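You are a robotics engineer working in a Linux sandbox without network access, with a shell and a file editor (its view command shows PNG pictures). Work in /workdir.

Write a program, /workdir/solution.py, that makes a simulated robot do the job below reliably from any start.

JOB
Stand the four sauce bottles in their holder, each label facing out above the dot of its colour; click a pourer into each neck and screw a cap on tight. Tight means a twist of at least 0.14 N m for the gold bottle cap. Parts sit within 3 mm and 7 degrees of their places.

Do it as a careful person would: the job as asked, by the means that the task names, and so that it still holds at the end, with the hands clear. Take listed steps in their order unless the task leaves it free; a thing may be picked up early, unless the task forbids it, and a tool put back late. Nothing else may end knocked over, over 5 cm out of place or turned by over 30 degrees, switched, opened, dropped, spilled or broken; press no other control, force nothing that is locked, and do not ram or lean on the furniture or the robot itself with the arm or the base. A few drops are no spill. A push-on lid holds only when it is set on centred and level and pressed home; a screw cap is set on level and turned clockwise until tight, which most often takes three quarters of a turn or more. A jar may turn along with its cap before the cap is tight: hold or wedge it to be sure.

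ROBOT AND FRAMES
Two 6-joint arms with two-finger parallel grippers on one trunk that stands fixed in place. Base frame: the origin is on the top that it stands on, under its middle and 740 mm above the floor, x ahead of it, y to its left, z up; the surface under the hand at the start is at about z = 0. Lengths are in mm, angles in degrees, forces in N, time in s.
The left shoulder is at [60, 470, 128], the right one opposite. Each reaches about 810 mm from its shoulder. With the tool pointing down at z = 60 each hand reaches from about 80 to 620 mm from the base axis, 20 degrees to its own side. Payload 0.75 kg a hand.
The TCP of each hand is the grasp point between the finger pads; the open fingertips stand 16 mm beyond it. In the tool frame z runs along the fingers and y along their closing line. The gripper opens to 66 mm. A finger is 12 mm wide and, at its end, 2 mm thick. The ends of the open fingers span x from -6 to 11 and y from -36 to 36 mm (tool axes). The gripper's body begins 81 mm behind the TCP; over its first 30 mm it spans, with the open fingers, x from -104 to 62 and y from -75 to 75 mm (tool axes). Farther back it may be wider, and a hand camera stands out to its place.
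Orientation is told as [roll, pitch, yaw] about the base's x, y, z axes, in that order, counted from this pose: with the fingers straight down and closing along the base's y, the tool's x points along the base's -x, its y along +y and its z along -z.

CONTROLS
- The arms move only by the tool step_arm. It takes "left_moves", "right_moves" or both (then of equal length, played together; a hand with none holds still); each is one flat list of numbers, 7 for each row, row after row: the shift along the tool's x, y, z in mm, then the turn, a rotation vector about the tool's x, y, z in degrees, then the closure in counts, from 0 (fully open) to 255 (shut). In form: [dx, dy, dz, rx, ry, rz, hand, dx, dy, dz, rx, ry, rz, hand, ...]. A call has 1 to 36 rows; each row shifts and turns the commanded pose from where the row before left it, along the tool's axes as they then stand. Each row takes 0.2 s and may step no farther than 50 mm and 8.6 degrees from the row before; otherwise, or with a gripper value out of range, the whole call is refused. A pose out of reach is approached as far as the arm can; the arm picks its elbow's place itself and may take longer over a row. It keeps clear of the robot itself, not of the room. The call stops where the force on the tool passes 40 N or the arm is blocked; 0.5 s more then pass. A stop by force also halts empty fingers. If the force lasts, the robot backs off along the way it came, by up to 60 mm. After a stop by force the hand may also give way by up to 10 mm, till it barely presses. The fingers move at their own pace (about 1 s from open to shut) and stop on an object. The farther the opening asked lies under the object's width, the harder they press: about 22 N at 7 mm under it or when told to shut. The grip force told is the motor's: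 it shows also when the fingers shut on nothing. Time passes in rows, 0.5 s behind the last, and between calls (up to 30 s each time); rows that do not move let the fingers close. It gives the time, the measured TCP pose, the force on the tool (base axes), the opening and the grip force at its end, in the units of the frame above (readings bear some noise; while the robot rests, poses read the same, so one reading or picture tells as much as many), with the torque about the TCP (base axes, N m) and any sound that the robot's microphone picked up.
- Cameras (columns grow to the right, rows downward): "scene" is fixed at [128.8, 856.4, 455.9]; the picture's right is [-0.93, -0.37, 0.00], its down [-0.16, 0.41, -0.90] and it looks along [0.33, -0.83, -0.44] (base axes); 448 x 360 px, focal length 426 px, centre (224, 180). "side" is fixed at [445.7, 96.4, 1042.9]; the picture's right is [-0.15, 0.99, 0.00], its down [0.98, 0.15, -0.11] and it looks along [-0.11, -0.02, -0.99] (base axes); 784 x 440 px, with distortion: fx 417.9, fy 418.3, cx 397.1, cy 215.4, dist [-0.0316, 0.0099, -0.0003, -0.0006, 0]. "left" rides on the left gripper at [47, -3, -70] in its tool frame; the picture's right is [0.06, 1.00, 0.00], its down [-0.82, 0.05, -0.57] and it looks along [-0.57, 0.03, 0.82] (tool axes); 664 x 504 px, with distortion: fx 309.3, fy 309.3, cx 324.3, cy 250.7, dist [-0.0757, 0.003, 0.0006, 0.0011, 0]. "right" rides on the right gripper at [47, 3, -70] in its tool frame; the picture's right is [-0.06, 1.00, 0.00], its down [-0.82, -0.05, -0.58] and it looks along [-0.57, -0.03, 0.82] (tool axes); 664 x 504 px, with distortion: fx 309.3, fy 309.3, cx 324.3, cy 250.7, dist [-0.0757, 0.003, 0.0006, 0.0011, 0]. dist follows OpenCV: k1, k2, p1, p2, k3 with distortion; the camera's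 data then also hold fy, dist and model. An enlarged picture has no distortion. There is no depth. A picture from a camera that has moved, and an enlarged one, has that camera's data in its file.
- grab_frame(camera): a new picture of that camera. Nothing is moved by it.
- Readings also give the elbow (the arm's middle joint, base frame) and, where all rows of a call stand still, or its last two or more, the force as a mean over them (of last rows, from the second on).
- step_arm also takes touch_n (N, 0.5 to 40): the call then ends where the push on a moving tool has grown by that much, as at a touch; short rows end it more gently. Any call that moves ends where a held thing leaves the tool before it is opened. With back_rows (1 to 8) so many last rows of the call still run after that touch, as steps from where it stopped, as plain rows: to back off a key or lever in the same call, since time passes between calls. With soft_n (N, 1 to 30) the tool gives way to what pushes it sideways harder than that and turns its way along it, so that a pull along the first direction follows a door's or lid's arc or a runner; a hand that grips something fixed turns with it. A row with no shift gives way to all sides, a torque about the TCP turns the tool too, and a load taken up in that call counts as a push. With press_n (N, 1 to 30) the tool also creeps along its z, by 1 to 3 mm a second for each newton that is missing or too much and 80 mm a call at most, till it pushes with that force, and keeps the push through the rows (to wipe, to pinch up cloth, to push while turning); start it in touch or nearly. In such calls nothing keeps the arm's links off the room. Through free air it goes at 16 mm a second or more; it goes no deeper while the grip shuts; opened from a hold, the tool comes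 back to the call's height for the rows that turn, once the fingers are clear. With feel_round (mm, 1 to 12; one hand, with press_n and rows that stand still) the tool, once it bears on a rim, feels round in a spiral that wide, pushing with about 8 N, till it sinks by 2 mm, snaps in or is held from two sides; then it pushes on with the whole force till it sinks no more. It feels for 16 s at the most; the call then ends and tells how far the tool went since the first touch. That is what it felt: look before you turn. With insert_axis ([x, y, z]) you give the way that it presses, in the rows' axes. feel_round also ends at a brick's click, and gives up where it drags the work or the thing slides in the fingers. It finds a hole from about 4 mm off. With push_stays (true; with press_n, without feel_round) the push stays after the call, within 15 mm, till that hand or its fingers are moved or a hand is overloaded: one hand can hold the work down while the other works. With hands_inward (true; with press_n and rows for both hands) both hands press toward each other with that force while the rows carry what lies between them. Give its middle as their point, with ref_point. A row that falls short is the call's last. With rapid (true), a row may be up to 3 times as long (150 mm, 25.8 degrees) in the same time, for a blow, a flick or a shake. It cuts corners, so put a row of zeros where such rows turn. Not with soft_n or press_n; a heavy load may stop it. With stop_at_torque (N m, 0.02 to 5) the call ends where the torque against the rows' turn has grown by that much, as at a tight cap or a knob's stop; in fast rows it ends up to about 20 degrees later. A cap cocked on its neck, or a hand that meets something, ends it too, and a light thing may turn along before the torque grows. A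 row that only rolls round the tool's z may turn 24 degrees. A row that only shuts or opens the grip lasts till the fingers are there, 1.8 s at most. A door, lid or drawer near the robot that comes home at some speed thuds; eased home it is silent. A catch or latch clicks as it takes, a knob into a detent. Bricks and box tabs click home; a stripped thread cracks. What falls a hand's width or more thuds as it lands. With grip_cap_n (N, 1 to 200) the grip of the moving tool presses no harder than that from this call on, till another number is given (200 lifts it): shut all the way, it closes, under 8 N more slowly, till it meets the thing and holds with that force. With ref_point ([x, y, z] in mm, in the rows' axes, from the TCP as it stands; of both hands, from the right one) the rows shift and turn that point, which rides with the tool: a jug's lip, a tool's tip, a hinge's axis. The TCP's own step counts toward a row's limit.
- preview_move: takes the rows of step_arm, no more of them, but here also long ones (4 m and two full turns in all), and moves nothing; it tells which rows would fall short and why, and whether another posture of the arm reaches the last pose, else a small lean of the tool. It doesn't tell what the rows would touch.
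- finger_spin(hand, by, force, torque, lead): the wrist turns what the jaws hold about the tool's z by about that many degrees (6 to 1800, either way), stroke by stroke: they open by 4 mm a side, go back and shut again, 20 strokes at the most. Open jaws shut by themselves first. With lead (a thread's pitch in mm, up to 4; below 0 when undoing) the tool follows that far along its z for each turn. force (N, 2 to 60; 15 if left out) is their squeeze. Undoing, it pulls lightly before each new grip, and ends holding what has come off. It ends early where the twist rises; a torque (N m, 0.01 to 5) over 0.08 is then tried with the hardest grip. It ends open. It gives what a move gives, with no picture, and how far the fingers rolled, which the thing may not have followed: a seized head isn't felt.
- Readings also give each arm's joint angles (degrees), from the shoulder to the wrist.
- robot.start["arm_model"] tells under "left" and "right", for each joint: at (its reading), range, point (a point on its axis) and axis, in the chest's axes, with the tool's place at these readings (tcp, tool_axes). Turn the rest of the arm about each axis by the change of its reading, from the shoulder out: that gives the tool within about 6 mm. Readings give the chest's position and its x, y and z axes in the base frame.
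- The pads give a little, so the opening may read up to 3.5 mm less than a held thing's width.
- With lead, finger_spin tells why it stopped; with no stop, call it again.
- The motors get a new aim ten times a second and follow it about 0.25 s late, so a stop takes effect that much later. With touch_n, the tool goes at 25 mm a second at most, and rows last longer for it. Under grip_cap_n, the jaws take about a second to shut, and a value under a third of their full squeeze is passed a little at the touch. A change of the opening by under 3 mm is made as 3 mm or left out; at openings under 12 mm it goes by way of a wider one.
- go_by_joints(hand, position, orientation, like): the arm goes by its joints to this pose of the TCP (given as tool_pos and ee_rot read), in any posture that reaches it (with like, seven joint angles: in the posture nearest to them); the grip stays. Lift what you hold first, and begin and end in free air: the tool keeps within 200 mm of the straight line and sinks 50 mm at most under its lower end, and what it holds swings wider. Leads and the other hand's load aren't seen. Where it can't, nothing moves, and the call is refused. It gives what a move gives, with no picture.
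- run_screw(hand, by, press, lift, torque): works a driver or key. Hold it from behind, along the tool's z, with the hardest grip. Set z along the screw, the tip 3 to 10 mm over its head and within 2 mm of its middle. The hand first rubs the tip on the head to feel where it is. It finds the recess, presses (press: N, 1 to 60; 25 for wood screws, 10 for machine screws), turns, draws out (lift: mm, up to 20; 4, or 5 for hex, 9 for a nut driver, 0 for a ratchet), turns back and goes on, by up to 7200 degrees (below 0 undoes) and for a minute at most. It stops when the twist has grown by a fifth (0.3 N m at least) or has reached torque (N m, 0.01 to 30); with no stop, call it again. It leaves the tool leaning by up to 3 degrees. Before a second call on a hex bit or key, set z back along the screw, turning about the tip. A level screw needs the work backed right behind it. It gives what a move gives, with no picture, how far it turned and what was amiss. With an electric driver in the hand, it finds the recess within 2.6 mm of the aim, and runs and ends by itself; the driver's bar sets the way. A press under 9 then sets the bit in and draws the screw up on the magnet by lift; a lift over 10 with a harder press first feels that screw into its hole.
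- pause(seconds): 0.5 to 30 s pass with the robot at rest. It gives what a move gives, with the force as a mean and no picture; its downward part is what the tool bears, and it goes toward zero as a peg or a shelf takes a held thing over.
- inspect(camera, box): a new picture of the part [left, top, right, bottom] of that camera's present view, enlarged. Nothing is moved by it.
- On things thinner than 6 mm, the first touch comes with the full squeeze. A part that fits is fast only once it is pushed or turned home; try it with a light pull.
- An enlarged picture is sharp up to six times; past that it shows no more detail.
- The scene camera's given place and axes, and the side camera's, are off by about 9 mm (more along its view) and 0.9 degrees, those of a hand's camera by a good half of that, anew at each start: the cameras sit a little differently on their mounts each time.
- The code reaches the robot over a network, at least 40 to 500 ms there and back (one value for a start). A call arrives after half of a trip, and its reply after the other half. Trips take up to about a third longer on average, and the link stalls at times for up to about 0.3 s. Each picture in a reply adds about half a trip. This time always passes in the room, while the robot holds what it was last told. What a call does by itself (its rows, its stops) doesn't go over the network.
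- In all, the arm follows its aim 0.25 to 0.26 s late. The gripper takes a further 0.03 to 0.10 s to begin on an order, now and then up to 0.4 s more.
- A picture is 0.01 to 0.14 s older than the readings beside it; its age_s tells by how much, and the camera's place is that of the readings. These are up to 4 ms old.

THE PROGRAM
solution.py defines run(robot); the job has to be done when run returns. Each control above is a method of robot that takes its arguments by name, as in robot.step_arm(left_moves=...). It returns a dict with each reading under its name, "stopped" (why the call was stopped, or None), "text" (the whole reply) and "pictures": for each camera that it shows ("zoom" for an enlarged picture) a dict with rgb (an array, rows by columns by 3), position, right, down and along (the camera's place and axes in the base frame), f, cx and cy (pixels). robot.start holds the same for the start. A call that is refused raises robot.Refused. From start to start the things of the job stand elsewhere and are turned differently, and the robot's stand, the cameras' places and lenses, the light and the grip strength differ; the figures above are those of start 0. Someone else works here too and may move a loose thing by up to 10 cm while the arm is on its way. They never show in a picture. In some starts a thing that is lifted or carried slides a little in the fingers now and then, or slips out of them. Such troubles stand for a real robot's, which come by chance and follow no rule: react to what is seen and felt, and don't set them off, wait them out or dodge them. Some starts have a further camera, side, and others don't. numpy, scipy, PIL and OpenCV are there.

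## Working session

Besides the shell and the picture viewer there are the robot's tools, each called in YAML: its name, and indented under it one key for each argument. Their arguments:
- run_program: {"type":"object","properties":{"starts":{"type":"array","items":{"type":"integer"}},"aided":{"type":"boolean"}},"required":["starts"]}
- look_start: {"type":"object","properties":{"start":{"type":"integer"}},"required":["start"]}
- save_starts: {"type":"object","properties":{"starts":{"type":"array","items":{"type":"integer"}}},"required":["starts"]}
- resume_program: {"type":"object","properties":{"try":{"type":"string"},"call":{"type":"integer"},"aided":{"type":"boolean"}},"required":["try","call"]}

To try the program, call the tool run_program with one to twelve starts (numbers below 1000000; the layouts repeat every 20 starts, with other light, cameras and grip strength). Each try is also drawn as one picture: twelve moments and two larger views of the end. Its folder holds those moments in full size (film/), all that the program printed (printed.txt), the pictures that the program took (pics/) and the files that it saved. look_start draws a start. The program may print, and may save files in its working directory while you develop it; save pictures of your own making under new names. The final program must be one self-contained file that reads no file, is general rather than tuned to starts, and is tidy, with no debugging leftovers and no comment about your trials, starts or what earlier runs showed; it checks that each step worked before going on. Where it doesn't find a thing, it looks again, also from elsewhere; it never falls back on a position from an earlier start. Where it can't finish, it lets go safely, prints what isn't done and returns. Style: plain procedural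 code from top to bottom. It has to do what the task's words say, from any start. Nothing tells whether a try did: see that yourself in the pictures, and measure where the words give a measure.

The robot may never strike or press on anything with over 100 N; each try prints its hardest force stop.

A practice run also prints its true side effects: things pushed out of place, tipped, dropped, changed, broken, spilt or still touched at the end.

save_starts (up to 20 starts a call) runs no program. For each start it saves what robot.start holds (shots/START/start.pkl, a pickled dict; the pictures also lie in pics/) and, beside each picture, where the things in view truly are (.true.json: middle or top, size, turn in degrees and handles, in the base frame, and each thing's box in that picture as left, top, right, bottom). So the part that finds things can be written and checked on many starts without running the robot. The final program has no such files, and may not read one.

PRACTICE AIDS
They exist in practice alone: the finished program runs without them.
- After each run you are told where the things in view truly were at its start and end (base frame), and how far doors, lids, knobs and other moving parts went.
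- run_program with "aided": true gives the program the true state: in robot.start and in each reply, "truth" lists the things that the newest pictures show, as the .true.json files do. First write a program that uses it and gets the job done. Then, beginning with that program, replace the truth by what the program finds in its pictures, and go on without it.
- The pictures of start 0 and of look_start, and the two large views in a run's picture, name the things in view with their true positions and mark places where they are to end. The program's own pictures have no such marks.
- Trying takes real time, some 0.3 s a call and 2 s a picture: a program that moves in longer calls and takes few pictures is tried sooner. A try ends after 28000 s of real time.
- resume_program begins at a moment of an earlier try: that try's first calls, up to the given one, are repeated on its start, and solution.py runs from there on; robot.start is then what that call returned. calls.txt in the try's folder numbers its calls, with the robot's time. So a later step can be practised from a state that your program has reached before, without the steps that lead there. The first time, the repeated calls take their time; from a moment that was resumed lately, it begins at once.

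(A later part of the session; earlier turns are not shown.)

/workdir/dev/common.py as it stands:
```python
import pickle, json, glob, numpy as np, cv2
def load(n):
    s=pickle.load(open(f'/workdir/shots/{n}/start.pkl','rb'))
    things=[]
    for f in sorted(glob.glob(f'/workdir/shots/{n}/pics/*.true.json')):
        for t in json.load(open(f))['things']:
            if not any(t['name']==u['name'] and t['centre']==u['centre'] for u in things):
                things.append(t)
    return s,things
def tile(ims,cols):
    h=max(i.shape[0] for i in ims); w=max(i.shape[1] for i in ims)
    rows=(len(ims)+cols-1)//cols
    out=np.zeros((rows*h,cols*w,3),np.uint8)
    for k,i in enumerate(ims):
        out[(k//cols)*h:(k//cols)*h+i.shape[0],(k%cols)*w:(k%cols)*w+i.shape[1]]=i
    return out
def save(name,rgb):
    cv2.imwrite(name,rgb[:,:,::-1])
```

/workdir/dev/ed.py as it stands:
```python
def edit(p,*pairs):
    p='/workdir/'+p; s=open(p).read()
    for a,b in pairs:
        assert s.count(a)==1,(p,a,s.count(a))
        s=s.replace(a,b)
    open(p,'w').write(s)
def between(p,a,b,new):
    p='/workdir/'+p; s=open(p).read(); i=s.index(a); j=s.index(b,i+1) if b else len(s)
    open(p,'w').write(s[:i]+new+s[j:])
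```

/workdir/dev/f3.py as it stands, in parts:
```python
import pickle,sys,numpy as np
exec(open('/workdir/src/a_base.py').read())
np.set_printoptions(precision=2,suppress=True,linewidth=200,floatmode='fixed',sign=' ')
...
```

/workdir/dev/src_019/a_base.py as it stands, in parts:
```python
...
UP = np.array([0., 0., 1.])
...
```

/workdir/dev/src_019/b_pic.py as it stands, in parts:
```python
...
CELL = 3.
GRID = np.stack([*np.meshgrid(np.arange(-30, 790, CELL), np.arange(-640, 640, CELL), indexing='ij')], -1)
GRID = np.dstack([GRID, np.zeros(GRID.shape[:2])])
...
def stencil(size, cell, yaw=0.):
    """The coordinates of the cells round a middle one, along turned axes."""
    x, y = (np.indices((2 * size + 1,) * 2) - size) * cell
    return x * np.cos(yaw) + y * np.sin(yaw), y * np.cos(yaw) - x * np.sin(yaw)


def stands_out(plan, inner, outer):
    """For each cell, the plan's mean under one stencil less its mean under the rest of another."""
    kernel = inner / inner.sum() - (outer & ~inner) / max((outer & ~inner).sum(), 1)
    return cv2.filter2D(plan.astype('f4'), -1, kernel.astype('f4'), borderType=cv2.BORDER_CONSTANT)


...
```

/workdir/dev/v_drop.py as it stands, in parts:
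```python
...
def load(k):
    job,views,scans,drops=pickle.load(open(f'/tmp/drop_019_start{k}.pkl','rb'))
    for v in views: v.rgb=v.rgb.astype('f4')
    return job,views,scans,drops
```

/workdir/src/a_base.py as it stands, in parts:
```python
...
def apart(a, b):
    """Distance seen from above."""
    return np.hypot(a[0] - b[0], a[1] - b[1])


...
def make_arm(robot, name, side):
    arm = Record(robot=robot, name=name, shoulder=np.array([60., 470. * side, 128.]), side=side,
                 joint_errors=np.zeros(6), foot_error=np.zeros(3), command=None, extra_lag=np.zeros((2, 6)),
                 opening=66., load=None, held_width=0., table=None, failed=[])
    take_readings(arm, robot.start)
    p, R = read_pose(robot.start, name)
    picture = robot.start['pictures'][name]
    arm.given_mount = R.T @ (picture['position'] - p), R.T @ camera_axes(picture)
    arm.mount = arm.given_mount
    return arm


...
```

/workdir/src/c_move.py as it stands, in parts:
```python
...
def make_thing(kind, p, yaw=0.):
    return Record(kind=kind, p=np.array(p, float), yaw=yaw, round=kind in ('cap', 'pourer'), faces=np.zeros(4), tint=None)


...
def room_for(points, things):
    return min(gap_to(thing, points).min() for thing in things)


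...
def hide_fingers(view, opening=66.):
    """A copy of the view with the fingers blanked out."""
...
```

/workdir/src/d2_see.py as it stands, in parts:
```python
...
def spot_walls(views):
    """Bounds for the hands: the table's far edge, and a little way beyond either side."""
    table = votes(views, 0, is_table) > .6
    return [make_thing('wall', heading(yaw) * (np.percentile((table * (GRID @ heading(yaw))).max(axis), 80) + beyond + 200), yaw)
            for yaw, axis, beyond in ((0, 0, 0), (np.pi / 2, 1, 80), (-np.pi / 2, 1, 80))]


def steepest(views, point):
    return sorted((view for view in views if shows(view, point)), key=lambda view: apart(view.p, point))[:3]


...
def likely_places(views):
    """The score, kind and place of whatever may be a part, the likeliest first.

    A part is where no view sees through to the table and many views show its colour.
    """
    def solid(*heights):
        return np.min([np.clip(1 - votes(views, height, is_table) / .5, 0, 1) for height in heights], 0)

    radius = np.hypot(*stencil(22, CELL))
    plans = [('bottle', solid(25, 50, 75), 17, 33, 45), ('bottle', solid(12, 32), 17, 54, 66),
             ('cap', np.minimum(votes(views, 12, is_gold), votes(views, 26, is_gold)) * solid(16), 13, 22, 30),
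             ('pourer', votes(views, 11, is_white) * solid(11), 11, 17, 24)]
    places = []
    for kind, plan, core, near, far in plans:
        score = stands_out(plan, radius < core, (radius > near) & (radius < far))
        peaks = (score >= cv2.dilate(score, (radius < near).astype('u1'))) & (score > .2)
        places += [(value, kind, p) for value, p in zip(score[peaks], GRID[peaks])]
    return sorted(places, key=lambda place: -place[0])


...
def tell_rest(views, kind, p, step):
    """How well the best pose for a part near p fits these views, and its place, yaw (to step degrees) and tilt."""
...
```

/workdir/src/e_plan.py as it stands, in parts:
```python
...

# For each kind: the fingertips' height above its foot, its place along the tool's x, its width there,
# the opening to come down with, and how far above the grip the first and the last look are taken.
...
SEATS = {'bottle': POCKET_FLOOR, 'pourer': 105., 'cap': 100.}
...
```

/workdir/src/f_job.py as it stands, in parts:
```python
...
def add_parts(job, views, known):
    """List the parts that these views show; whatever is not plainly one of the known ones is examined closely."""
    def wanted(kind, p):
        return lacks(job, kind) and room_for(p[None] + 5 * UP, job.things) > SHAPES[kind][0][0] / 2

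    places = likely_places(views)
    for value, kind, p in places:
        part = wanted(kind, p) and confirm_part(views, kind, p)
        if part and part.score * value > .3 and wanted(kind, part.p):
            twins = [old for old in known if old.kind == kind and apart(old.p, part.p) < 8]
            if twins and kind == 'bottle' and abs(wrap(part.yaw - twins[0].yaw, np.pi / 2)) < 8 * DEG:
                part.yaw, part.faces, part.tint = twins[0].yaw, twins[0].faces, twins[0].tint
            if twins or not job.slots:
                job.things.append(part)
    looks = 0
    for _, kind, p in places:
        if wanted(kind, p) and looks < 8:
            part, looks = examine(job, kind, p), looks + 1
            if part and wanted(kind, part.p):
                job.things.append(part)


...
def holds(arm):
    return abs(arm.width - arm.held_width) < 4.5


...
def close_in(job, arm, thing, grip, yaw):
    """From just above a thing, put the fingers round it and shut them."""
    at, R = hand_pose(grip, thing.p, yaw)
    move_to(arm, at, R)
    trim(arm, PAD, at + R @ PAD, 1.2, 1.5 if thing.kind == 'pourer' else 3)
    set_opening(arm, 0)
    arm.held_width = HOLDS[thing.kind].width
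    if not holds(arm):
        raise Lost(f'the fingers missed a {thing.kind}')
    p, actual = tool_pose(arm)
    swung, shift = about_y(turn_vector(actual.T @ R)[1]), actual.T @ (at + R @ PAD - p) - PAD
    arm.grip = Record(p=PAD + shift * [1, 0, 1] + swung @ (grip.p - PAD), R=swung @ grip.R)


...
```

```bash
cd /workdir && ls /tmp/*.pkl | head -50; cat dev/v_drop.py | head -40; cat dev/t_drop.py; ls runs | tail -8
```

```text
/tmp/D.pkl
/tmp/F.pkl
/tmp/blend2_016_start0_left.pkl
/tmp/blend2_016_start0_right.pkl
/tmp/blend2_016_start13_left.pkl
/tmp/blend2_016_start13_right.pkl
/tmp/blend2_016_start16_left.pkl
/tmp/blend2_016_start16_right.pkl
/tmp/blend2_016_start17_left.pkl
/tmp/blend2_016_start17_right.pkl
/tmp/blend2_016_start1_left.pkl
/tmp/blend2_016_start1_right.pkl
/tmp/blend2_016_start2_left.pkl
/tmp/blend2_016_start2_right.pkl
/tmp/blend2_016_start3_left.pkl
/tmp/blend2_016_start3_right.pkl
/tmp/blend2_016_start4_left.pkl
/tmp/blend2_016_start4_right.pkl
/tmp/blend2_016_start5_left.pkl
/tmp/blend2_016_start5_right.pkl
/tmp/blend2_016_start6_left.pkl
/tmp/blend2_016_start6_right.pkl
/tmp/blend2_016_start7_left.pkl
/tmp/blend2_016_start7_right.pkl
/tmp/blend2_016_start8_left.pkl
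/tmp/blend2_016_start8_right.pkl
/tmp/blend2_018_start10_left.pkl
/tmp/blend2_018_start10_right.pkl
/tmp/blend2_018_start11_left.pkl
/tmp/blend2_018_start11_right.pkl
/tmp/blend2_018_start12_left.pkl
/tmp/blend2_018_start12_right.pkl
/tmp/blend2_018_start14_left.pkl
/tmp/blend2_018_start14_right.pkl
/tmp/blend2_018_start15_left.pkl
/tmp/blend2_018_start15_right.pkl
/tmp/blend2_018_start18_left.pkl
/tmp/blend2_018_start18_right.pkl
/tmp/blend2_018_start19_left.pkl
/tmp/blend2_018_start19_right.pkl
/tmp/blend2_018_start24_left.pkl
/tmp/blend2_018_start24_right.pkl
/tmp/blend2_018_start26_left.pkl
/tmp/blend2_018_start26_right.pkl
/tmp/blend2_018_start36_left.pkl
/tmp/blend2_018_start36_right.pkl
/tmp/blend2_018_start37_left.pkl
/tmp/blend2_018_start37_right.pkl
/tmp/blend2_018_start9_left.pkl
/tmp/blend2_018_start9_right.pkl
exec(open('/workdir/dev/data.py').read())
def load(k):
    job,views,scans,drops=pickle.load(open(f'/tmp/drop_019_start{k}.pkl','rb'))
    for v in views: v.rgb=v.rgb.astype('f4')
    return job,views,scans,drops

# ---- practice only: drop parts and stand them up again
def drop_things(job, counts):
    rng = np.random.default_rng(int(abs(job.holder.p[0]) * 100))
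    for kind, count in counts:
        for thing in [t for t in job.things if t.kind == kind][::-1]:
            if count == 0: break
            ways = [w for arm in job.arms for w in ways_to_pick(job, arm, thing, 0.)[:1]]
            if not ways: continue
            way = min(ways, key=lambda w: w.cost); arm = way.arm
            try:
                pick_up(job, way)
                spots, flaws = free_spots(job, thing, [arm])
                gaps = np.min([gap_to(o, spots + UP * 10) for o in job.things if o is not thing], 0)
                spot = spots[np.argmax(np.minimum(gaps, 90) + np.minimum(slack(arm, spots), 60) + rng.random(len(spots)) * 45)]
                yaws = [y for y in rng.permutation(ALL_ROUND) if rate_grip(job, arm, kind, arm.grip, spot, y, [thing]) < 9]
                yaw, height = yaws[0], rng.uniform(40, 70)
                carry_to(job, arm, spot, yaw, height)
                p, R = tool_pose(arm); tilt = 55 * DEG
                for sign in (1, -1):
                    q = joints_for(arm, p, R @ about_y(sign * tilt))
                    if q is not None and (p + HAND_BODY @ (R @ about_y(sign * tilt)).T)[:, 2].min() > 10 and room_along(job, arm, [q], 66) > 5:
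                        follow(arm, list(subdivide([arm.q, q], 5 * DEG)[1:])); break
                arm.load = None; set_opening(arm, 66); arm.robot.pause(seconds=2); arm.command = None
                view = look_down(job, arm, spot, 300, ALL_ROUND[np.argsort(abs(ALL_ROUND - np.pi))])
                t = truth_near(kind, spot); thing.p = t.p * [1, 1, 0]; count -= 1
                note('DROPPED', kind, 'from', height, spot, '->', t.p, 'tilt', t.tilt, 'yaw', t.yaw / DEG)
                thing.dropped = True
            except Trouble as e:
                note('trouble', e); free_hands(job); look_over(job)
    job.things = [t for t in job.things if not hasattr(t, 'dropped')]
    job.lost = True
def raise_one(job):
    job.more = False
    for thing in job.things:
        if thing.kind.startswith('fallen'):
            t0 = time.process_time(); plan = plan_raising(job, thing); note('plan', thing.kind, thing.p, plan is not None, 'cpu', time.process_time() - t0)
            if plan:
                job.more = True
                return raise_part(job, *plan)
def plain_run(robot):
    arms = [make_arm(robot, 'left', 1), make_arm(robot, 'right', -1)]
    body = [make_thing('post', (0, 0, 0))] + [make_thing('shoulder', arm.shoulder * [1, 1, 0]) for arm in arms]
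    job = Record(arms=arms, things=body, slots=[], troubles=[], handled=None, unsettled=False, lost=False, refused=robot.Refused)
    persist(job, get_bearings)
    persist(job, drop_things, (('pourer', 2), ('cap', 2), ('bottle', 2)))
    for _ in range(14):
        job.more = True
        persist(job, raise_one)
        if not job.more: break
    persist(job, park_both)
019_start36
019_start9
020_start0
020_start14
020_start16
020_start2
020_start36
020_start9
```

```bash
cd /workdir && cat dev/spy.py dev/watch.py; cat dev/stats.py; cat dev/ed.py; cat dev/build.py
```

```text
import pickle, time, traceback, base64
T0 = time.time()
np.set_printoptions(precision=2, suppress=True, linewidth=200)
class Spy:
    def __init__(s, robot, first=0):
        s.r = robot; s.start = robot.start; s.Refused = robot.Refused; s.n = first; s.calls = []; s.truth = robot.start.get('truth'); s.job = None
    def __getattr__(s, name):
        def f(**kw):
            t0 = time.time(); r = getattr(s.r, name)(**kw); s.n += 1; r['wall'] = time.time() - t0
            if r.get('pictures'): s.truth = r.get('truth')
            st = {a.name: (None if a.command is None else a.command.copy(), a.extra_lag.copy()) for a in s.job.arms} if s.job else None
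            s.calls.append((s.n, name, kw, {k: v for k, v in r.items() if k not in ('pictures', 'scene', 'side', 'left', 'right')}, st))
            return r
        return f
SPY = []
def note(*a):
    def fmt(x):
        if isinstance(x, (float, np.floating)): return '%.2f' % x
        if isinstance(x, (list, tuple)): return '[' + ' '.join(fmt(y) for y in x) + ']'
        return str(x)
    open('say.txt', 'a').write('%d ' % (SPY[0].n if SPY else 0) + ' '.join(fmt(x) for x in a) + '\n')
def brief(reply):
    keep = [l for l in reply['text'].split('\n') if not any(l.startswith(k) for k in ('left_', 'right_', 'chest', 'clock', 'truth', 'left joints', 'right joints'))]
    return ' | '.join(keep)[:600]
def state_of(job):
    robots = [a.robot for a in job.arms]; views = job.views
    for a in job.arms: a.robot = None
    job.views = []
    s = pickle.dumps(job)
    for a, r in zip(job.arms, robots): a.robot = r
    job.views = views
    return s
def checkpoint(job, tag):
    SPY[0].pause(seconds=.5)
    open('ck_%d.pkl' % SPY[0].n, 'wb').write(state_of(job)); note('CHECKPOINT', tag)
def dump(job):
    pickle.dump(SPY[0].calls, open('calls.pkl', 'wb')); open('ck_end.pkl', 'wb').write(state_of(job))
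    note('real', time.time() - T0, 'cpu', time.process_time())
def begin(robot):
    first = globals().get('RESUME_AT', 0)
    spy = Spy(robot, first); SPY.append(spy)
    if first:
        job = pickle.loads(base64.b64decode(RESUME_STATE))
        for a in job.arms: a.robot = spy; take_readings(a, spy.start)
    else:
        job = Record(arms=[make_arm(spy, 'left', 1), make_arm(spy, 'right', -1)], views=[], things=[make_thing('post', (0, 0, 0))])
    spy.job = job
    return job

# ---- logging only: compares the program's own estimates with the truth
KINDS = {'holder': 'holder', 'sauce bottle': 'bottle', 'pourer': 'pourer', 'cap': 'cap', 'leaflet': 'leaflet'}
W = Record(job=None, shift=np.zeros(3))
def truth_near(kind, p):
    kind = kind.replace('fallen ', '')
    c = [t for t in SPY[0].truth or [] if any(t['name'].endswith(k) and v == kind for k, v in KINDS.items())]
    if not c: return None
    def foot(t): return np.r_[t['centre'][:2], t['foot_top_z'][0]] + W.shift
    t = min(c, key=lambda t: np.linalg.norm(foot(t) - p))
    return Record(p=foot(t), yaw=t['yaw'] * DEG, tilt=t['tilt'], name=t['name'])
def versus(kind, p, yaw=None):
    t = truth_near(kind, p)
    if t is None: return ''
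    return 'err %s tilt %s' % ((p - t.p).round(1), t.tilt) + ('' if yaw is None or kind in ('cap', 'pourer') else ' dyaw %.0f' % (wrap(yaw - t.yaw) / DEG))
def watch(name, before=None, after=None):
    f = globals()[name]
    def g(*a, **k):
        if before: before(*a, **k)
        r = f(*a, **k)
        if after: after(r, *a, **k)
        return r
    globals()[name] = g
    for key, value in STEPS.items():
        if value is f: STEPS[key] = g
def after_survey(r, job):
    h = [t for c in SPY[0].calls for t in c[3].get('truth') or [] if t['name'].endswith('holder')]
    if h: W.shift = job.shift = job.holder.p - np.r_[h[0]['centre'][:2], 0]
    note('survey', job.holder.p, job.holder.yaw / DEG, 'shift', W.shift)
watch('survey', after=after_survey)
watch('take_stock', after=lambda r, job, views: note('stock', ' '.join('%s(%.0f,%.0f)' % (t.kind[0] if t.kind[0] != 'f' else 'F' + t.kind[7], *t.p[:2]) for t in job.things if t.kind not in ('post', 'shoulder'))))
watch('tell_rest', after=lambda r, *a: setattr(W, 'score', round(float(r[0]), 2)))
watch('fit_silhouettes', after=lambda r, *a: setattr(W, 'score', round(float(r[0].max()), 2)))
watch('examine', after=lambda r, job, kind, p: note('EXAMINE', kind, p, '->', r and (r.kind, r.p, getattr(r, 'tilt', 0), 'yaw %.0f' % (r.yaw / DEG)), W.score, versus(kind, (r.p if r else p), 0)))
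watch('raise_part', before=lambda job, way, grip, spot, yaw: note('RAISE', way.thing.kind, way.thing.tilt, 'swing' if grip is not way.grip else 'relay', 'lean after %.0f' % (np.arccos(-grip.R[2, 2]) / DEG), spot, yaw / DEG))
watch('read_dots', after=lambda r, job, views: note('dots', job.holder.yaw / DEG, [s.colour for s in job.slots]))
watch('read_label', after=lambda r, job, b: note('label', b.p, b.faces, b.tint, versus('bottle', b.p, b.yaw)))
watch('pick_up', before=lambda job, w: note('PICK', w.thing.kind, w.arm.name, w.thing.p, 'lean %.0f cost %.0f' % (np.arcsin(np.hypot(*w.grip.R[2, :2])) / DEG, w.cost)))
watch('set_down', before=lambda job, arm, spot, yaw: note('SET DOWN', spot))
watch('seek_outline', after=lambda r, *a: setattr(W, 'score', r and round(float(r.score), 2)))
watch('fit_outline', after=lambda r, *a: setattr(W, 'count', r and (int(r.count), round(float(r.share), 2))))
watch('locate', after=lambda r, job, view, t, reach, rise=0: note('  locate', t.kind, t.p, W.count if t.kind == 'holder' else W.score, versus(t.kind, t.p, t.yaw)))
watch('seek_held', after=lambda r, *a: setattr(W, 'score', r and round(float(r.score), 2)))
watch('measure_load', after=lambda r, arm, view: note('  in hand', arm.grip.p, 'lean %.1f' % (load_tilt(arm) / DEG), W.score, 'w', arm.width, 'at', load_pose(arm)[0], versus(arm.load.kind, *load_pose(arm))))
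watch('trim', before=lambda *a: setattr(W, 'n', SPY[0].n), after=lambda r, *a: note('  trim', r, SPY[0].n - W.n))
watch('close_in', after=lambda r, job, arm, *a: note('  closed', arm.width, SPY[0].calls[-1][3][arm.name + '_grasp_force']))
watch('let_go', before=lambda arm, o: note('  let go at', load_pose(arm)[0] if hasattr(arm, 'grip') else '', SPY[0].calls[-1][3].get(arm.name + '_force')))
def after_step(r, arm, rows, **k):
    if r['stopped'] or r.get('heard') or k or (len(rows) == 4 and rows[0][5] == 2):
        note('  step', k, 'roll %.0f' % (arm.q[5] / DEG), 'foot', load_pose(arm)[0] if hasattr(arm, 'grip') else '', 'tq %.2f' % r[arm.name + '_ft_torque'][2], 'w', arm.width, brief(r)[:330])
watch('step', after=after_step)
def after_persist(ok, job, action, *a):
    if not ok: note('TROUBLE', job.troubles[-1], getattr(W, 'score', None), getattr(W, 'count', None))
    clock = [c[3]['clock'] for c in SPY[0].calls if 'clock' in c[3]]
    note('== done', [len(s.done) for s in job.slots], 'clock', clock[-1] if clock else 0)
    checkpoint(job, '')
def before_persist(job, *a):
    if W.job is None and 'RESUME_AT' in globals():
        vars(job).update(vars(pickle.loads(base64.b64decode(RESUME_STATE)))); job.refused = SPY[0].Refused; W.shift = getattr(job, 'shift', W.shift)
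        for arm in job.arms: arm.robot = SPY[0]; take_readings(arm, SPY[0].start)
        globals()['get_bearings'] = lambda job: None
    W.job = SPY[0].job = job
watch('persist', before=before_persist, after=after_persist)
if 'RESUME_FLAG' in globals(): get_bearings = lambda job: None
def state_of(job):
    c = Record(**{k: v for k, v in vars(job).items() if k != 'refused'}); robots = [a.robot for a in job.arms]
    for a in job.arms: a.robot = None
    s = pickle.dumps(c)
    for a, r in zip(job.arms, robots): a.robot = r
    return s
def checkpoint(job, tag):
    last = [c for c in SPY[0].calls if 'left_tool_pos' in c[3]]
    if last: open('ck_%d.pkl' % last[-1][0], 'wb').write(state_of(job))
PATIENCE = 4
plain_run = run
def run(robot):
    spy = Spy(robot, globals().get('RESUME_AT', 0)); SPY.append(spy)
    try:
        plain_run(spy)
    except Exception:
        note(traceback.format_exc()); print(traceback.format_exc())
    print('troubles:', W.job.troubles)
    dump(W.job)
import sys,glob,re,numpy as np,collections
np.set_printoptions(precision=1,suppress=True,linewidth=200)
num=r'(-?[\d.]+)'
def vec(s): return np.array([float(x) for x in s.split()])
D=collections.defaultdict(list)
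for f in sorted(glob.glob('/workdir/runs/%s/say.txt'%sys.argv[1])):
    run=f.split('/')[-2]; kind=None; L=open(f).read().split('\n'); strokes=0
    for l in L:
        n=l.split(' ')[0]
        m=re.search(r'PICK (\w+)',l)
        if m: kind=m[1]; k=0; D['picks'].append((1,run,n))
        m=re.search(r'locate (\w+) \[(.*?)\] '+num+r' err \[(.*?)\]',l)
        if m:
            where='seated' if vec(m[2])[2]>6 else 'loose'; D['score %s %s'%(m[1],where)].append((float(m[3]),run,n))
            e=vec(m[4]); D['zerr %s %s'%(m[1],where)].append((e[2],run,n))
        m=re.search(r'locate holder \[(.*?)\] \[(\d+)',l)
        if m: D['holder count'].append((float(m[2]),run,n))
        m=re.search(r'in hand \[(.*?)\] lean '+num+' (\S+) w '+num+r' at \[(.*?)\] err \[(.*?)\] tilt (\S+)',l)
        if m:
            D['hand score '+kind].append((float(m[3]) if m[3]!='None' else 0,run,n)); g=vec(m[1]); e=vec(m[6])
            if k==0: D['hand z '+kind].append((g[2],run,n)); D['hand x '+kind].append((g[0],run,n))
            k+=1; D['hand zerr '+kind].append((e[2],run,n)); D['tilt '+kind].append((float(m[7]),run,n))
        m=re.search(r'since the first touch: \[(.*?)\]',l)
        if m: v=vec(m[1].replace(',','')); D['feel '+kind].append((np.hypot(*v[:2]),run,n)); D['snap'].append(('snap' in l,run,n))
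        m=re.search(r'step \{\} roll .* tq '+num,l)
        if m: D['confirm tq'].append((float(m[1]),run,n))
        m=re.search(r'closed '+num+' '+num,l)
        if m: D['width '+kind].append((float(m[1]),run,n)); D['grasp'].append((float(m[2]),run,n))
        m=re.search(r'trim \[(.*?)\] (\d+)',l)
        if m: v=vec(m[1]); D['trim xy'].append((np.hypot(*v[:2]),run,n)); D['trim z'].append((v[2],run,n))
for k in sorted(D):
    v=sorted(D[k]); a=np.array([x[0] for x in v],float); t=lambda x:'%.2f@%s:%s'%(x[0],x[1].split('start')[1],x[2])
    print('%-22s n=%d med %.2f | %s | %s'%(k,len(a),np.median(a),' '.join(map(t,v[:3])),' '.join(map(t,v[-3:]))))
def edit(p,*pairs):
    p='/workdir/'+p; s=open(p).read()
    for a,b in pairs:
        assert s.count(a)==1,(p,a,s.count(a))
        s=s.replace(a,b)
    open(p,'w').write(s)
def between(p,a,b,new):
    p='/workdir/'+p; s=open(p).read(); i=s.index(a); j=s.index(b,i+1) if b else len(s)
    open(p,'w').write(s[:i]+new+s[j:])
import sys,base64
# build.py file... [--ck runs/x/ck_N.pkl]
a=sys.argv[1:];ck=None
if '--ck' in a: i=a.index('--ck');ck=a[i+1];a=a[:i]+a[i+2:]
s=''.join(('\nRESUME_FLAG=1\n' if ck and 'watch' in f else '')+open('/workdir/'+f).read() for f in a)
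if ck: s+='\nRESUME_AT=%s\nRESUME_STATE=%r\n'%(ck.split('_')[-1][:-4],base64.b64encode(open(ck,'rb').read()))
compile(s,'solution.py','exec');open('/workdir/solution.py','w').write(s)
```

```bash
cd /workdir && cat dev/data.py && ls /tmp/drop_* /tmp/first_* | tr '\n' ' ' && python3 - <<'E'
exec(open('/workdir/dev/ed.py').read())
edit('src/d2_see.py',("""        score = stands_out(plan, radius < core, (radius > near) & (radius < far))
        peaks = (score >= cv2.dilate(score, (radius < near).astype('u1'))) & (score > .2)
""","""        score = cv2.GaussianBlur(stands_out(plan, radius < core, (radius > near) & (radius < far)), (0, 0), .8)
        peaks = (score >= cv2.dilate(score, (radius < near).astype('u1'))) & (score > .2) & within
"""),("""    radius = np.hypot(*stencil(22, CELL))
    plans""","""    radius = np.hypot(*stencil(22, CELL))
    within = (GRID[..., 0] > 40) & (abs(GRID[..., 1]) < 610) & (np.hypot(GRID[..., 0] - 60, abs(GRID[..., 1]) - 470) < 760)
    plans"""))
E
```

```text
import sys,glob,json,pickle,os,re
sys.path.insert(0,'/workdir/dev')
for f in sorted(glob.glob('/workdir/src/*.py')): exec(compile(open(f).read(),f,'exec'))
from common import tile,save
np.set_printoptions(precision=2,suppress=True,linewidth=220)
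def note(*a): pass
KINDS = {'holder': 'holder', 'sauce bottle': 'bottle', 'pourer': 'pourer', 'cap': 'cap', 'leaflet': 'leaflet'}
def true_things(truth, shift=0):
    out = []
    for t in truth or []:
        kind = [v for k, v in KINDS.items() if t['name'].endswith(k)]
        if not kind: continue
        th = make_thing(kind[0], np.r_[t['centre'][:2], t['foot_top_z'][0]] + shift, t['yaw'] * DEG); th.name = t['name']; th.tilt = t['tilt']; th.raw=t
        if th.kind == 'leaflet': th.yaw += np.pi / 2; th.p -= heading(th.yaw) * 96
        out.append(th)
    return out
def read_picture(f):
    j=json.load(open(f[:-4]+'.json')); j['rgb']=cv2.imread(f)[:,:,::-1].copy()
    for k in ('position','right','down','along'): j[k]=np.array(j[k],float)
    return j
def load_run(run,only=None):
    """views of a run, calibrated as at its end"""
    d=f'/workdir/runs/{run}/'; job=pickle.load(open(d+'ck_end.pkl','rb')); C=pickle.load(open(d+'calls.pkl','rb'))
    fs=[f for f in sorted(glob.glob(d+'pics/*.png'),key=lambda f:int(os.path.basename(f).split('_')[0])) if not os.path.basename(f).startswith('000')]
    P=[c for c in C if c[1] in ('grab_frame','inspect')]; fs=fs[len(fs)-len(P):]
    arms={a.name:a for a in job.arms}; views=[]; k=0
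    for c in C:
        if 'left_tool_pos' in c[3]:
            for a in job.arms: take_readings(a,c[3])
        if c[1] in ('grab_frame','inspect'):
            f=fs[k]; k+=1
            if c[2]['camera'] not in arms or (only is not None and c[0] not in only): continue
            v=make_view(arms[c[2]['camera']],read_picture(f)); v.n=c[0]; v.file=f; v.zoom=c[1]=='inspect'; v.width=v.arm.width; v.kw=c[2]
            v.truth=true_things(c[3].get('truth'),getattr(job,'shift',0)); views.append(v)
    return job,views
def crop(view,centre,half,size=400,overlay=(),gain=110):
    """picture round a 3D point, half in mm, with polylines"""
    c=project(view,centre); s=size/2/(half*view.f[0]/np.linalg.norm(centre-view.p))
    M=np.array([[s,0,size/2-s*c[0]],[0,s,size/2-s*c[1]]]); raw=cv2.imread(view.file)[:,:,::-1] if hasattr(view,'file') else np.clip(view.rgb*gain,0,255).astype('u1')
    im=cv2.warpAffine(np.ascontiguousarray(raw),M,(size,size),flags=cv2.INTER_CUBIC)
    for pts,col in overlay:
        px=project(view,pts) if pts.shape[-1]==3 else pts
        for u in px*s+M[:,2]:
            if np.isfinite(u).all() and abs(u).max()<5000: cv2.circle(im,(int(u[0]*16),int(u[1]*16)),20,col,-1,cv2.LINE_AA,4)
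    return im
def ring(p,r,h,n=40,R=np.eye(3)):
    a=np.arange(n)*2*np.pi/n; return p+np.column_stack([r*np.cos(a),r*np.sin(a),h+0*a])@R.T

def cached(run):
    f=f'/tmp/cache_{run}.pkl'
    return load_run(run)
RUNS=lambda pat:[os.path.basename(d) for d in sorted(glob.glob('/workdir/runs/'+pat))]
/tmp/drop_019_start0.pkl /tmp/drop_019_start14.pkl /tmp/drop_019_start18.pkl /tmp/drop_019_start3.pkl /tmp/drop_019_start36.pkl /tmp/drop_019_start9.pkl /tmp/first_016_start0.pkl /tmp/first_016_start1.pkl /tmp/first_016_start13.pkl /tmp/first_016_start16.pkl /tmp/first_016_start17.pkl /tmp/first_016_start2.pkl /tmp/first_016_start3.pkl /tmp/first_016_start4.pkl /tmp/first_016_start5.pkl /tmp/first_016_start6.pkl /tmp/first_016_start7.pkl /tmp/first_016_start8.pkl /tmp/first_018_start10.pkl /tmp/first_018_start11.pkl /tmp/first_018_start12.pkl /tmp/first_018_start14.pkl /tmp/first_018_start15.pkl /tmp/first_018_start18.pkl /tmp/first_018_start19.pkl /tmp/first_018_start24.pkl /tmp/first_018_start26.pkl /tmp/first_018_start36.pkl /tmp/first_018_start37.pkl /tmp/first_018_start9.pkl 
```

```bash
cd /workdir && python3 - <<'E'
exec(open('/workdir/dev/ed.py').read())
edit('src/f_job.py',("""    looks = 0
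    for _, kind, p in places:
        if wanted(kind, p) and looks < 8:
            part, looks = examine(job, kind, p), looks + 1
""","""    looks = 0
    guesses = [(tell_rest(steepest(views, p + 20 * UP), kind, p, 24)[0], value, kind, p)
               for value, kind, p in places if wanted(kind, p)]
    for score, value, kind, p in sorted(guesses, key=lambda guess: -guess[0] * guess[1]):
        if score > .5 and wanted(kind, p) and looks < 8:
            part, looks = examine(job, kind, p), looks + 1
"""))
E
cat > /tmp/t1.py <<'E'
exec(open('/workdir/dev/data.py').read())
import time
for f in sorted(glob.glob('/tmp/first_*.pkl')):
    job,views=pickle.load(open(f,'rb'))
    for v in views: v.rgb=v.rgb.astype('f4')
    old=[t for t in job.things if t.kind in SEATS]
    job.things=[t for t in job.things if t.kind not in SEATS]+spot_walls(views); job.slots=[]
    walls=[t for t in job.things if t.kind=='wall']
    ex=[]
    def examine(job,kind,p):
        o=min(old,key=lambda t:apart(t.p,p)); ex.append('%s(%.0f,%.0f)~%s%.0f'%(kind[0],*p[:2],o.kind[0],apart(o.p,p)))
        return o if o.kind==kind and apart(o.p,p)<15 else None
    t0=time.time(); add_parts(job,views,[])
    new=[t for t in job.things if t.kind in SEATS]
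    bad=[t.kind for t in new if not any(o.kind==t.kind and apart(o.p,t.p)<8 for o in old)]
    print(f[11:-4],len(old),len(new),bad,ex,'wall',[int(np.linalg.norm(w.p)-200) for w in walls],'gap %.0f'%min(room_for(t.p[None]+5*UP,walls) for t in new),'%.0fs'%(time.time()-t0),flush=True)
E
python3 /tmp/t1.py
```

```text
016_start0 12 12 [] [] wall [774, 718, 627] gap 110 4s
016_start1 12 12 [] [] wall [786, 718, 627] gap 264 4s
016_start13 12 12 [] ['c(309,-208)~c5'] wall [780, 718, 678] gap 233 6s
016_start16 12 12 [] [] wall [681, 676, 720] gap 236 5s
016_start17 12 12 [] [] wall [780, 718, 633] gap 202 4s
016_start2 12 12 [] [] wall [735, 718, 720] gap 185 4s
016_start3 12 12 [] [] wall [741, 718, 720] gap 190 5s
016_start4 12 12 [] [] wall [732, 718, 720] gap 295 4s
016_start5 12 12 [] [] wall [732, 718, 633] gap 251 4s
016_start6 12 12 [] [] wall [726, 718, 678] gap 192 4s
016_start7 12 12 [] [] wall [783, 679, 720] gap 265 4s
016_start8 12 12 [] [] wall [777, 679, 720] gap 269 5s
018_start10 12 12 [] [] wall [780, 718, 681] gap 250 4s
018_start11 12 12 [] [] wall [732, 676, 720] gap 114 4s
018_start12 12 12 [] [] wall [732, 718, 720] gap 203 4s
018_start14 12 12 [] [] wall [669, 718, 630] gap 188 5s
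018_start15 12 12 [] [] wall [780, 718, 676] gap 190 4s
018_start18 12 12 [] [] wall [786, 718, 675] gap 299 4s
018_start19 12 12 [] [] wall [783, 718, 630] gap 188 4s
018_start24 11 12 ['cap'] [] wall [732, 718, 720] gap 299 4s
018_start26 12 12 [] [] wall [723, 718, 675] gap 189 4s
018_start36 12 12 [] [] wall [681, 674, 720] gap 236 3s
018_start37 12 12 [] [] wall [786, 718, 633] gap 208 3s
018_start9 12 12 [] [] wall [780, 718, 681] gap 198 3s
```

```bash
cd /workdir && cat > /tmp/t2.py <<'E'
exec(open('/workdir/dev/v_drop.py').read())
import time
job,views,scans,drops=load(0)
print(type(scans),len(scans),type(scans[0]), drops[0])
E
python3 /tmp/t2.py; grep -h -E "DROPPED|RAISE|TROUBLE|plan fallen" runs/020_start2/say.txt runs/020_start14/say.txt runs/020_start16/say.txt | cut -c1-130 | grep -i -E "bottle|TROUBLE" | head -50
```

```text
<class 'list'> 2 <class 'int'> (65, 'pourer')
121 DROPPED bottle from 56.20 [360. 410.   0.] -> [345.84 503.99   0.  ] tilt 90 yaw -172.00
137 DROPPED bottle from 48.47 [ 330. -265.    0.] -> [ 301.84 -313.01    0.  ] tilt 90 yaw 165.00
293 plan fallen bottle [342.63 508.18   0.  ] True cpu 0.41
293 RAISE fallen bottle 90 swing lean after 48 [345. 410.   0.] 270.00
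703 TROUBLE it found no way there; nothing moved 0.88 None
703 TROUBLE it found no way there; nothing moved 0.88 None
703 TROUBLE it found no way there; nothing moved 0.88 None
703 TROUBLE it found no way there; nothing moved 0.88 None
703 TROUBLE it found no way there; nothing moved 0.88 None
703 TROUBLE it found no way there; nothing moved 0.88 None
703 TROUBLE it found no way there; nothing moved 0.88 None
703 TROUBLE it found no way there; nothing moved 0.88 None
703 TROUBLE it found no way there; nothing moved 0.88 None
703 TROUBLE it found no way there; nothing moved 0.88 None
703 TROUBLE it found no way there; nothing moved 0.88 None
703 TROUBLE it found no way there; nothing moved 0.88 None
174 DROPPED bottle from 67.82 [495. 365.   0.] -> [479.16 337.5    0.  ] tilt 90 yaw -177.00
189 DROPPED bottle from 61.03 [285. -85.   0.] -> [ 247.16 -148.5    -5.  ] tilt 90 yaw 152.00
295 TROUBLE the right arm was stopped: stopped in row 18 (right hand): the force on the tool passed its limit at 51 N (the reading
751 plan fallen bottle [ 247.75 -148.26    0.  ] True cpu 0.36
751 RAISE fallen bottle 90 relay lean after 7 [ 255. -145.    0.] 0.00
757 TROUBLE the fingers missed a fallen bottle 0.63 [38 0.68]
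821 TROUBLE the left arm was stopped: stopped in row 20 (left hand): the force on the tool passed its limit at 40 N (the readings 
912 plan fallen bottle [ 249.93 -149.75    0.  ] True cpu 0.61
912 RAISE fallen bottle 90 relay lean after 14 [ 255. -145.    0.] 0.00
918 TROUBLE the fingers missed a fallen bottle 0.57 None
1024 plan fallen bottle [ 251.42 -149.72    0.  ] True cpu 0.34
1024 RAISE fallen bottle 90 relay lean after 21 [ 255. -145.    0.] 0.00
1030 TROUBLE the fingers missed a fallen bottle 0.71 None
1130 plan fallen bottle [ 252.88 -148.98    0.  ] True cpu 0.33
1130 RAISE fallen bottle 90 relay lean after 14 [ 255. -145.    0.] 0.00
1136 TROUBLE the fingers missed a fallen bottle 0.56 [13 0.23]
1244 plan fallen bottle [478.32 336.72   0.  ] True cpu 1.10
1244 RAISE fallen bottle 90 relay lean after 35 [480. 365.   0.] 15.00
1349 plan fallen bottle [485.47 368.82   0.  ] True cpu 0.86
1349 RAISE fallen bottle 90 swing lean after 48 [480. 365.   0.] 255.00
1471 plan fallen bottle [ 253.72 -150.5     0.  ] True cpu 0.32
1471 RAISE fallen bottle 90 relay lean after 21 [ 255. -145.    0.] 0.00
1478 TROUBLE the fingers missed a fallen bottle 0.70 [67 0.75]
1549 TROUBLE the right arm was stopped: stopped in row 19 (right hand): the force on the tool passed its limit at 46 N (the readin
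1643 plan fallen bottle [ 255.24 -148.26    0.  ] True cpu 0.49
1643 RAISE fallen bottle 90 relay lean after 14 [ 255. -145.    0.] 0.00
1650 TROUBLE the fingers missed a fallen bottle 0.57 [5 0.09]
124 DROPPED bottle from 42.53 [ 480. -370.    0.] -> [ 380.2 -371.3    0. ] tilt 90 yaw -20.00
142 DROPPED bottle from 68.00 [330. 215.   0.] -> [232.2 216.7   0. ] tilt 90 yaw 99.00
447 plan fallen bottle [232.07 215.84   0.  ] True cpu 0.77
447 RAISE fallen bottle 90 swing lean after 48 [225. 215.   0.] 120.00
451 TROUBLE a fallen bottle is not where it was 0.05 [34 0.61]
601 plan fallen bottle [227.21 124.24   0.  ] True cpu 0.38
601 RAISE fallen bottle 90 relay lean after 14 [225. 125.   0.] 0.00
```

```bash
cd /workdir && awk '$1>=293 && $1<=400' runs/020_start2/say.txt | cut -c1-170 | head -24; echo; awk '$1>=1244 && $1<=1420' runs/020_start14/say.txt | grep -v "EXAMINE bottle.*None" | cut -c1-170 | head -40; echo;  awk '$1>=601' runs/020_start16/say.txt | grep -v "EXAMINE bottle.*None" | cut -c1-170 | head -20
```

```text
293 EXAMINE bottle [774. 623.   0.] -> None 0.24 err [269.2 282.    0. ] tilt 0 dyaw 9
293 stock h(166,112) l(510,-31) b(502,348) b(550,-317) p(377,311) p(453,10) c(371,-30) c(162,-45) Fb(343,508) p(250,244) Fp(217,-106) Fc(392,-387)
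293 plan fallen bottle [342.63 508.18   0.  ] True cpu 0.41
293 RAISE fallen bottle 90 swing lean after 48 [345. 410.   0.] 270.00
293 PICK fallen bottle left [342.63 508.18   0.  ] lean 42 cost 10
295   locate fallen bottle [342.63 508.18   0.  ] 0.84 err [-3.2  4.2  0. ] tilt 90 dyaw 178
297   locate fallen bottle [342.63 508.18   0.  ] 0.81 err [-3.2  4.2  0. ] tilt 90 dyaw 178
299   trim [ 0.55 -0.7  -1.15] 1
300   closed 42.90 32.20
300 SET DOWN [345. 410.   0.]
303   in hand [39.46 -0.   46.97] lean 0.6 0.81 w 42.60 at [343.24 411.72  32.81] err [-2.6  7.7  3.8] tilt 4 dyaw 1
305   let go at [343.98 409.77   2.12] [-1.20 3.20 12.40]
308 == done [0 0 0 0] clock 634.10
340 EXAMINE bottle [342. 404.   0.] -> [bottle [340.6  404.62  -0.  ] 0 yaw 0] 0.88 err [-5.2  4.6 -0. ] tilt 0 dyaw 91
347 EXAMINE pourer [ 219. -109.    0.] -> [fallen pourer [ 217.17 -106.14    0.  ] 117 yaw 132] 0.90 err [3.3 0.9 6. ] tilt 117
351 EXAMINE bottle [ -15. -256.    0.] -> None 0.01 err [-316.8   57.     0. ] tilt 90 dyaw -165
356 EXAMINE bottle [-15. 254.   0.] -> None 0.00 err [-360.8 -146.     0. ] tilt 0 dyaw 91
362 EXAMINE bottle [693. 623.   0.] -> None 0.28 err [188.2 282.    0. ] tilt 0 dyaw 9
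369 EXAMINE bottle [-15. 623.   0.] -> None 0.20 err [-360.8  223.     0. ] tilt 0 dyaw 91
376 EXAMINE bottle [-12. 623.   0.] -> None 0.20 err [-357.8  223.     0. ] tilt 0 dyaw 91
383 EXAMINE bottle [ -15. -625.    0.] -> None 0.19 err [-316.8 -312.     0. ] tilt 90 dyaw -165

1244 stock h(228,187) l(456,65) b(148,320) b(295,35) p(234,315) p(347,352) c(315,-334) p(409,422) c(177,-269) c(343,-272) Fb(478,337) Fp(277,247) Fb(254,-150)
1244 plan fallen bottle [478.32 336.72   0.  ] True cpu 1.10
1244 RAISE fallen bottle 90 relay lean after 35 [480. 365.   0.] 15.00
1244 PICK fallen bottle left [478.32 336.72   0.  ] lean 35 cost 3
1247   locate fallen bottle [478.25 338.71  -0.59] 0.89 err [-0.9  1.2 -0.6] tilt 90 dyaw 45
1249   locate fallen bottle [478.25 338.71  -0.59] 0.84 err [-0.9  1.2 -0.6] tilt 90 dyaw 45
1250   trim [ 0.22 -0.09 -0.49] 0
1251   closed 42.60 32.00
1251 SET DOWN [480. 365.   0.]
1254   in hand [-9.87  0.   28.89] lean 0.2 0.84 w 42.60 at [478.82 366.21  34.41] err [-2.3 -0.3  1.4] tilt 90 dyaw 14
1256   let go at [480.51 365.13   0.1 ] [0.40 -1.00 5.10]
1259 == done [0 0 0 0] clock 2935.00
1291 EXAMINE bottle [474. 368.   0.] -> [fallen bottle [485.47 368.82   0.  ] 90 yaw 18] 0.74 err [2.3 2.3 0. ] tilt 90 dyaw -16
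1317 EXAMINE bottle [ 252. -136.    0.] -> [fallen bottle [ 252.97 -150.6     0.  ] 90 yaw 240] 0.75 err [-0.2 -0.1  5. ] tilt 90 dyaw -151
1324 EXAMINE pourer [276. 245.   0.] -> [fallen pourer [277.   247.25   0.  ] 63 yaw 48] 0.69 err [-1.2  0.7  8. ] tilt 63
1349 stock h(228,188) l(456,65) b(148,320) b(295,34) p(347,352) c(315,-334) p(234,314) p(409,422) c(343,-272) c(177,-269) Fb(485,369) Fb(253,-151) Fp(277,247)
1349 plan fallen bottle [485.47 368.82   0.  ] True cpu 0.86
1349 RAISE fallen bottle 90 swing lean after 48 [480. 365.   0.] 255.00
1349 PICK fallen bottle left [485.47 368.82   0.  ] lean 42 cost 4
1352   locate fallen bottle [484.19 367.01   1.93] 0.87 err [1.  0.5 1.9] tilt 90 dyaw 2
1354   locate fallen bottle [484.19 367.01   1.93] 0.85 err [1.  0.5 1.9] tilt 90 dyaw 2
1356   trim [-0.55  0.65 -0.49] 1
1357   closed 42.80 31.70
1357 SET DOWN [480. 365.   0.]
1362   in hand [-34.44   0.    46.74] lean 0.5 0.85 w 42.80 at [481.32 366.98  35.44] err [-0.8  1.5  4.4] tilt 2 dyaw 179
1364   let go at [480.56 365.7    3.74] [1.00 2.80 8.90]
1367 == done [0 0 0 0] clock 3193.60
1399 EXAMINE bottle [486. 365.   0.] -> [bottle [482.78 363.74  -0.  ] 0 yaw 75] 0.86 err [-0.4 -0.8 -0. ] tilt 0 dyaw -76

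601 stock h(228,-19) l(447,-10) b(172,-304) b(105,256) p(137,123) c(275,-134) c(321,-298) c(132,-171) Fb(227,124) Fp(338,394) Fp(410,435)
601 plan fallen bottle [227.21 124.24   0.  ] True cpu 0.38
601 RAISE fallen bottle 90 relay lean after 14 [225. 125.   0.] 0.00
601 PICK fallen bottle left [227.21 124.24   0.  ] lean 14 cost 3
604   locate fallen bottle [227.21 124.24   0.  ] 0.86 err [ 0.  -2.5  0. ] tilt 90 dyaw 1
606   locate fallen bottle [229.35 126.06  -0.86] 0.71 err [ 2.2 -0.6 -0.9] tilt 90 dyaw 1
611   trim [0.22 0.24 2.29] 4
612   closed 42.80 32.70
612 SET DOWN [225. 125.   0.]
615   in hand [ 7.84  0.   28.68] lean 0.4 0.71 w 42.80 at [224.24 125.59  33.74] err [ 1.  -0.1 -0.3] tilt 90 dyaw 106
617   let go at [224.9  124.59  -0.72] [2.80 -0.90 9.50]
620 == done [0 0 0 0] clock 1344.90
659 EXAMINE pourer [336. 395.   0.] -> [fallen pourer [338.12 394.52   0.  ] 117 yaw 198] 0.82 err [ 0.9 -0.2  8. ] tilt 117
679 EXAMINE pourer [153. 140.   0.] -> [pourer [137.67 122.82  -0.  ] 0 yaw 0] 0.80 err [ 0.5  0.1 -0. ] tilt 0
685 EXAMINE pourer [408. 437.   0.] -> [fallen pourer [410.42 435.64   0.  ] 117 yaw 150] 0.82 err [ 1.2 -1.1  8. ] tilt 117
765 stock h(228,-19) l(447,-10) b(172,-304) b(104,256) p(137,124) c(321,-298) c(275,-133) c(133,-171) Fp(338,395) Fp(410,436)
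765 plan fallen pourer [338.12 394.52   0.  ] True cpu 6.37
765 RAISE fallen pourer 117 swing lean after 42 [330. 395.   0.] 60.00
765 PICK fallen pourer left [338.12 394.52   0.  ] lean 28 cost 3
769   locate fallen pourer [337.68 394.52  -0.12] 0.88 err [ 0.5 -0.2  7.9] tilt 117 dyaw -33
```

```bash
cd /workdir && grep -n "held_width\|\.width\b" src/*.py | grep -v "arm.width)" ; python3 - <<'E'
exec(open('/workdir/dev/ed.py').read())
between('src/e_plan.py',"# For each kind: the fingertips","LEANS =","""# For each kind: the fingertips' height above its foot, its place along the tool's x, the openings that tell it is held,
# the opening to come down with, and how far above the grip the first and the last look are taken.
HOLDS = {'bottle': Record(height=50, ahead=3., widths=(38, 48), opening=57, far=110, near=62),
         'cap': Record(height=13, ahead=1., widths=(27.5, 36.5), opening=52, far=110, near=32),
         'pourer': Record(height=14, ahead=2.5, widths=(8, 17), opening=34, far=110, near=28),
         'fallen bottle': Record(height=15, ahead=3., widths=(38, 58), opening=62, far=110, near=45),
         'fallen cap': Record(height=10.5, ahead=3., widths=(27.5, 40), opening=54, far=110, near=35),
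         'fallen pourer': Record(height=6.5, ahead=3., widths=(14, 30), opening=44, far=110, near=30),
         'holder': Record(height=16, ahead=3., widths=(25, 34), opening=46, far=130, near=40)}
""")
edit('src/a_base.py',("held_width=0.,","widths=(0, 0),"))
edit('src/f_job.py',("    return abs(arm.width - arm.held_width) < 4.5","    return arm.widths[0] < arm.width < arm.widths[1]"),
("    arm.held_width = HOLDS[thing.kind].width","    arm.widths = HOLDS[thing.kind].widths"))
E
cat > /tmp/t2.py <<'E'
exec(open('/workdir/dev/v_drop.py').read())
import time
for k in (0,3,9,14,18,36):
    job,views,scans,drops=load(k)
    s=scans[-1]; V=[hide_fingers(v) for v in views if v.n>=s][:12] if False else None
    ns=[v.n for v in views]; i=[j for j,n in enumerate(ns) if n>=s][0]; V=[hide_fingers(v) for v in views[i:i+12]]
    truth={}
    for v in V:
        for t in v.truth:
            if t.kind in SEATS: truth[(t.name,round(t.p[0]/15),round(t.p[1]/15))]=t
    truth=list(truth.values())
    job.things=[t for t in job.things if t.kind in ('post','shoulder','holder','leaflet')]+spot_walls(V)
    ex=[]; job.slots=[]
    def examine(job,kind,p):
        o=min(truth,key=lambda t:apart(t.p,p)); ok=o.kind==kind and apart(o.p,p)<35
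        ex.append('%s%s%s'%(kind[0],'+' if ok else '-',o.tilt if ok else '(%.0f,%.0f)'%tuple(p[:2])))
        return make_thing(('fallen ' if o.tilt>10 else '')+kind,o.p*[1,1,0],o.yaw) if ok else None
    t0=time.time(); add_parts(job,V,[])
    print(k,scans,len([t for t in job.things if t.kind.split()[-1] in SEATS]),len(truth),' '.join(ex),'%.0fs'%(time.time()-t0),flush=True)
E
python3 /tmp/t2.py
```

```text
src/a_base.py:129:                 opening=66., load=None, held_width=0., table=None, failed=[])
src/a_base.py:140:    arm.width = reply[arm.name + '_grip_width']
src/f_job.py:114:    return abs(arm.width - arm.held_width) < 4.5
src/f_job.py:145:    arm.held_width = HOLDS[thing.kind].width
src/f_job.py:476:            let_go(arm, min(arm.width + 16, 66))
0 [295, 321] 12 12 b+90 p+117 p+117 p+180 24s
3 [258, 285] 12 12 b+90 8s
9 [243, 268] 12 12 b+90 p+117 b+90 6s
14 [242, 267] 12 12 p+63 p+117 7s
18 [215, 242] 12 12 b+90 p+117 p+117 p+117 21s
36 [201, 226] 10 12 p+117 p+117 7s
```

```bash
cd /workdir && cat > /tmp/t3.py <<'E'
exec(open('/workdir/dev/v_drop.py').read())
for k in (36,):
    job,views,scans,drops=load(k)
    s=scans[-1]; ns=[v.n for v in views]; i=[j for j,n in enumerate(ns) if n>=s][0]; V=[hide_fingers(v) for v in views[i:i+12]]
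    truth={}
    for v in V:
        for t in v.truth:
            if t.kind in SEATS: truth[(t.name,round(t.p[0]/15),round(t.p[1]/15))]=t
    pl=likely_places(V)
    for t in truth.values():
        c=[(round(float(v),2),kind[0],int(apart(p,t.p)),round(float(tell_rest(steepest(V,p+20*UP),kind,p,24)[0]),2)) for v,kind,p in pl if apart(p,t.p)<40]
        print(t.kind,t.p.round(),t.tilt,c[:4])
E
python3 /tmp/t3.py
```

```text
bottle [ 479. -384.    0.] 0 [(0.91, 'b', 2, 0.85), (0.91, 'b', 5, 0.85)]
bottle [275. 172.   0.] 90 [(1.0, 'b', 1, 0.79), (0.53, 'b', 17, 0.8)]
bottle [ 173. -305.    0.] 0 [(1.0, 'b', 2, 0.6), (0.99, 'b', 4, 0.6), (0.63, 'c', 4, 0.47)]
bottle [102. 255.   0.] 0 [(0.97, 'b', 2, 0.8), (0.96, 'b', 2, 0.8)]
pourer [388. 385.  -7.] 117 [(0.7, 'p', 2, 0.89)]
pourer [476. 309.   0.] 0 [(0.75, 'p', 1, 0.92)]
pourer [340. 259.  -6.] 117 [(0.75, 'p', 2, 0.88)]
pourer [137. 124.   0.] 0 [(0.89, 'p', 1, 0.85)]
cap [ 269. -176.   -3.] 90 [(0.95, 'b', 30, 0.56), (0.55, 'c', 4, 0.58), (0.45, 'c', 36, 0.58)]
cap [ 241. -159.    0.] 0 [(0.95, 'b', 1, 0.56), (0.55, 'c', 36, 0.58), (0.45, 'c', 4, 0.58)]
cap [ 389. -272.    0.] 180 [(0.96, 'c', 2, 0.75), (0.92, 'b', 2, 0.47)]
cap [ 131. -173.    0.] 0 [(0.9, 'b', 2, 0.42), (0.51, 'c', 4, 0.8), (0.23, 'p', 6, 0.41)]
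```

```bash
cd /workdir && sed -i 's/for k in (0,3,9,14,18,36)/for k in (36,3)/; s/flush=True)$/[(t.kind,*t.p[:2].round().tolist()) for t in job.things if t.kind.split()[-1] in SEATS],flush=True)/' /tmp/t2.py && python3 /tmp/t2.py
```

```text
36 [201, 226] 10 12 p+117 p+117 7s [('bottle', 171.0, -305.0), ('bottle', 104.0, 256.0), ('cap', 388.0, -272.0), ('bottle', 260.0, -151.0), ('bottle', 477.0, -385.0), ('pourer', 138.0, 124.0), ('pourer', 478.0, 306.0), ('cap', 130.0, -173.0), ('fallen pourer', 340.0, 259.0), ('fallen pourer', 388.0, 385.0)]
3 [258, 285] 12 12 b+90 8s [('bottle', 343.0, -388.0), ('bottle', 383.0, 152.0), ('bottle', 417.0, -3.0), ('cap', 415.0, -147.0), ('pourer', 164.0, 82.0), ('pourer', 247.0, 359.0), ('pourer', 335.0, 223.0), ('pourer', 301.0, 431.0), ('cap', 429.0, -359.0), ('cap', 348.0, -259.0), ('cap', 251.0, -418.0), ('fallen bottle', 454.0, 414.0)]
```

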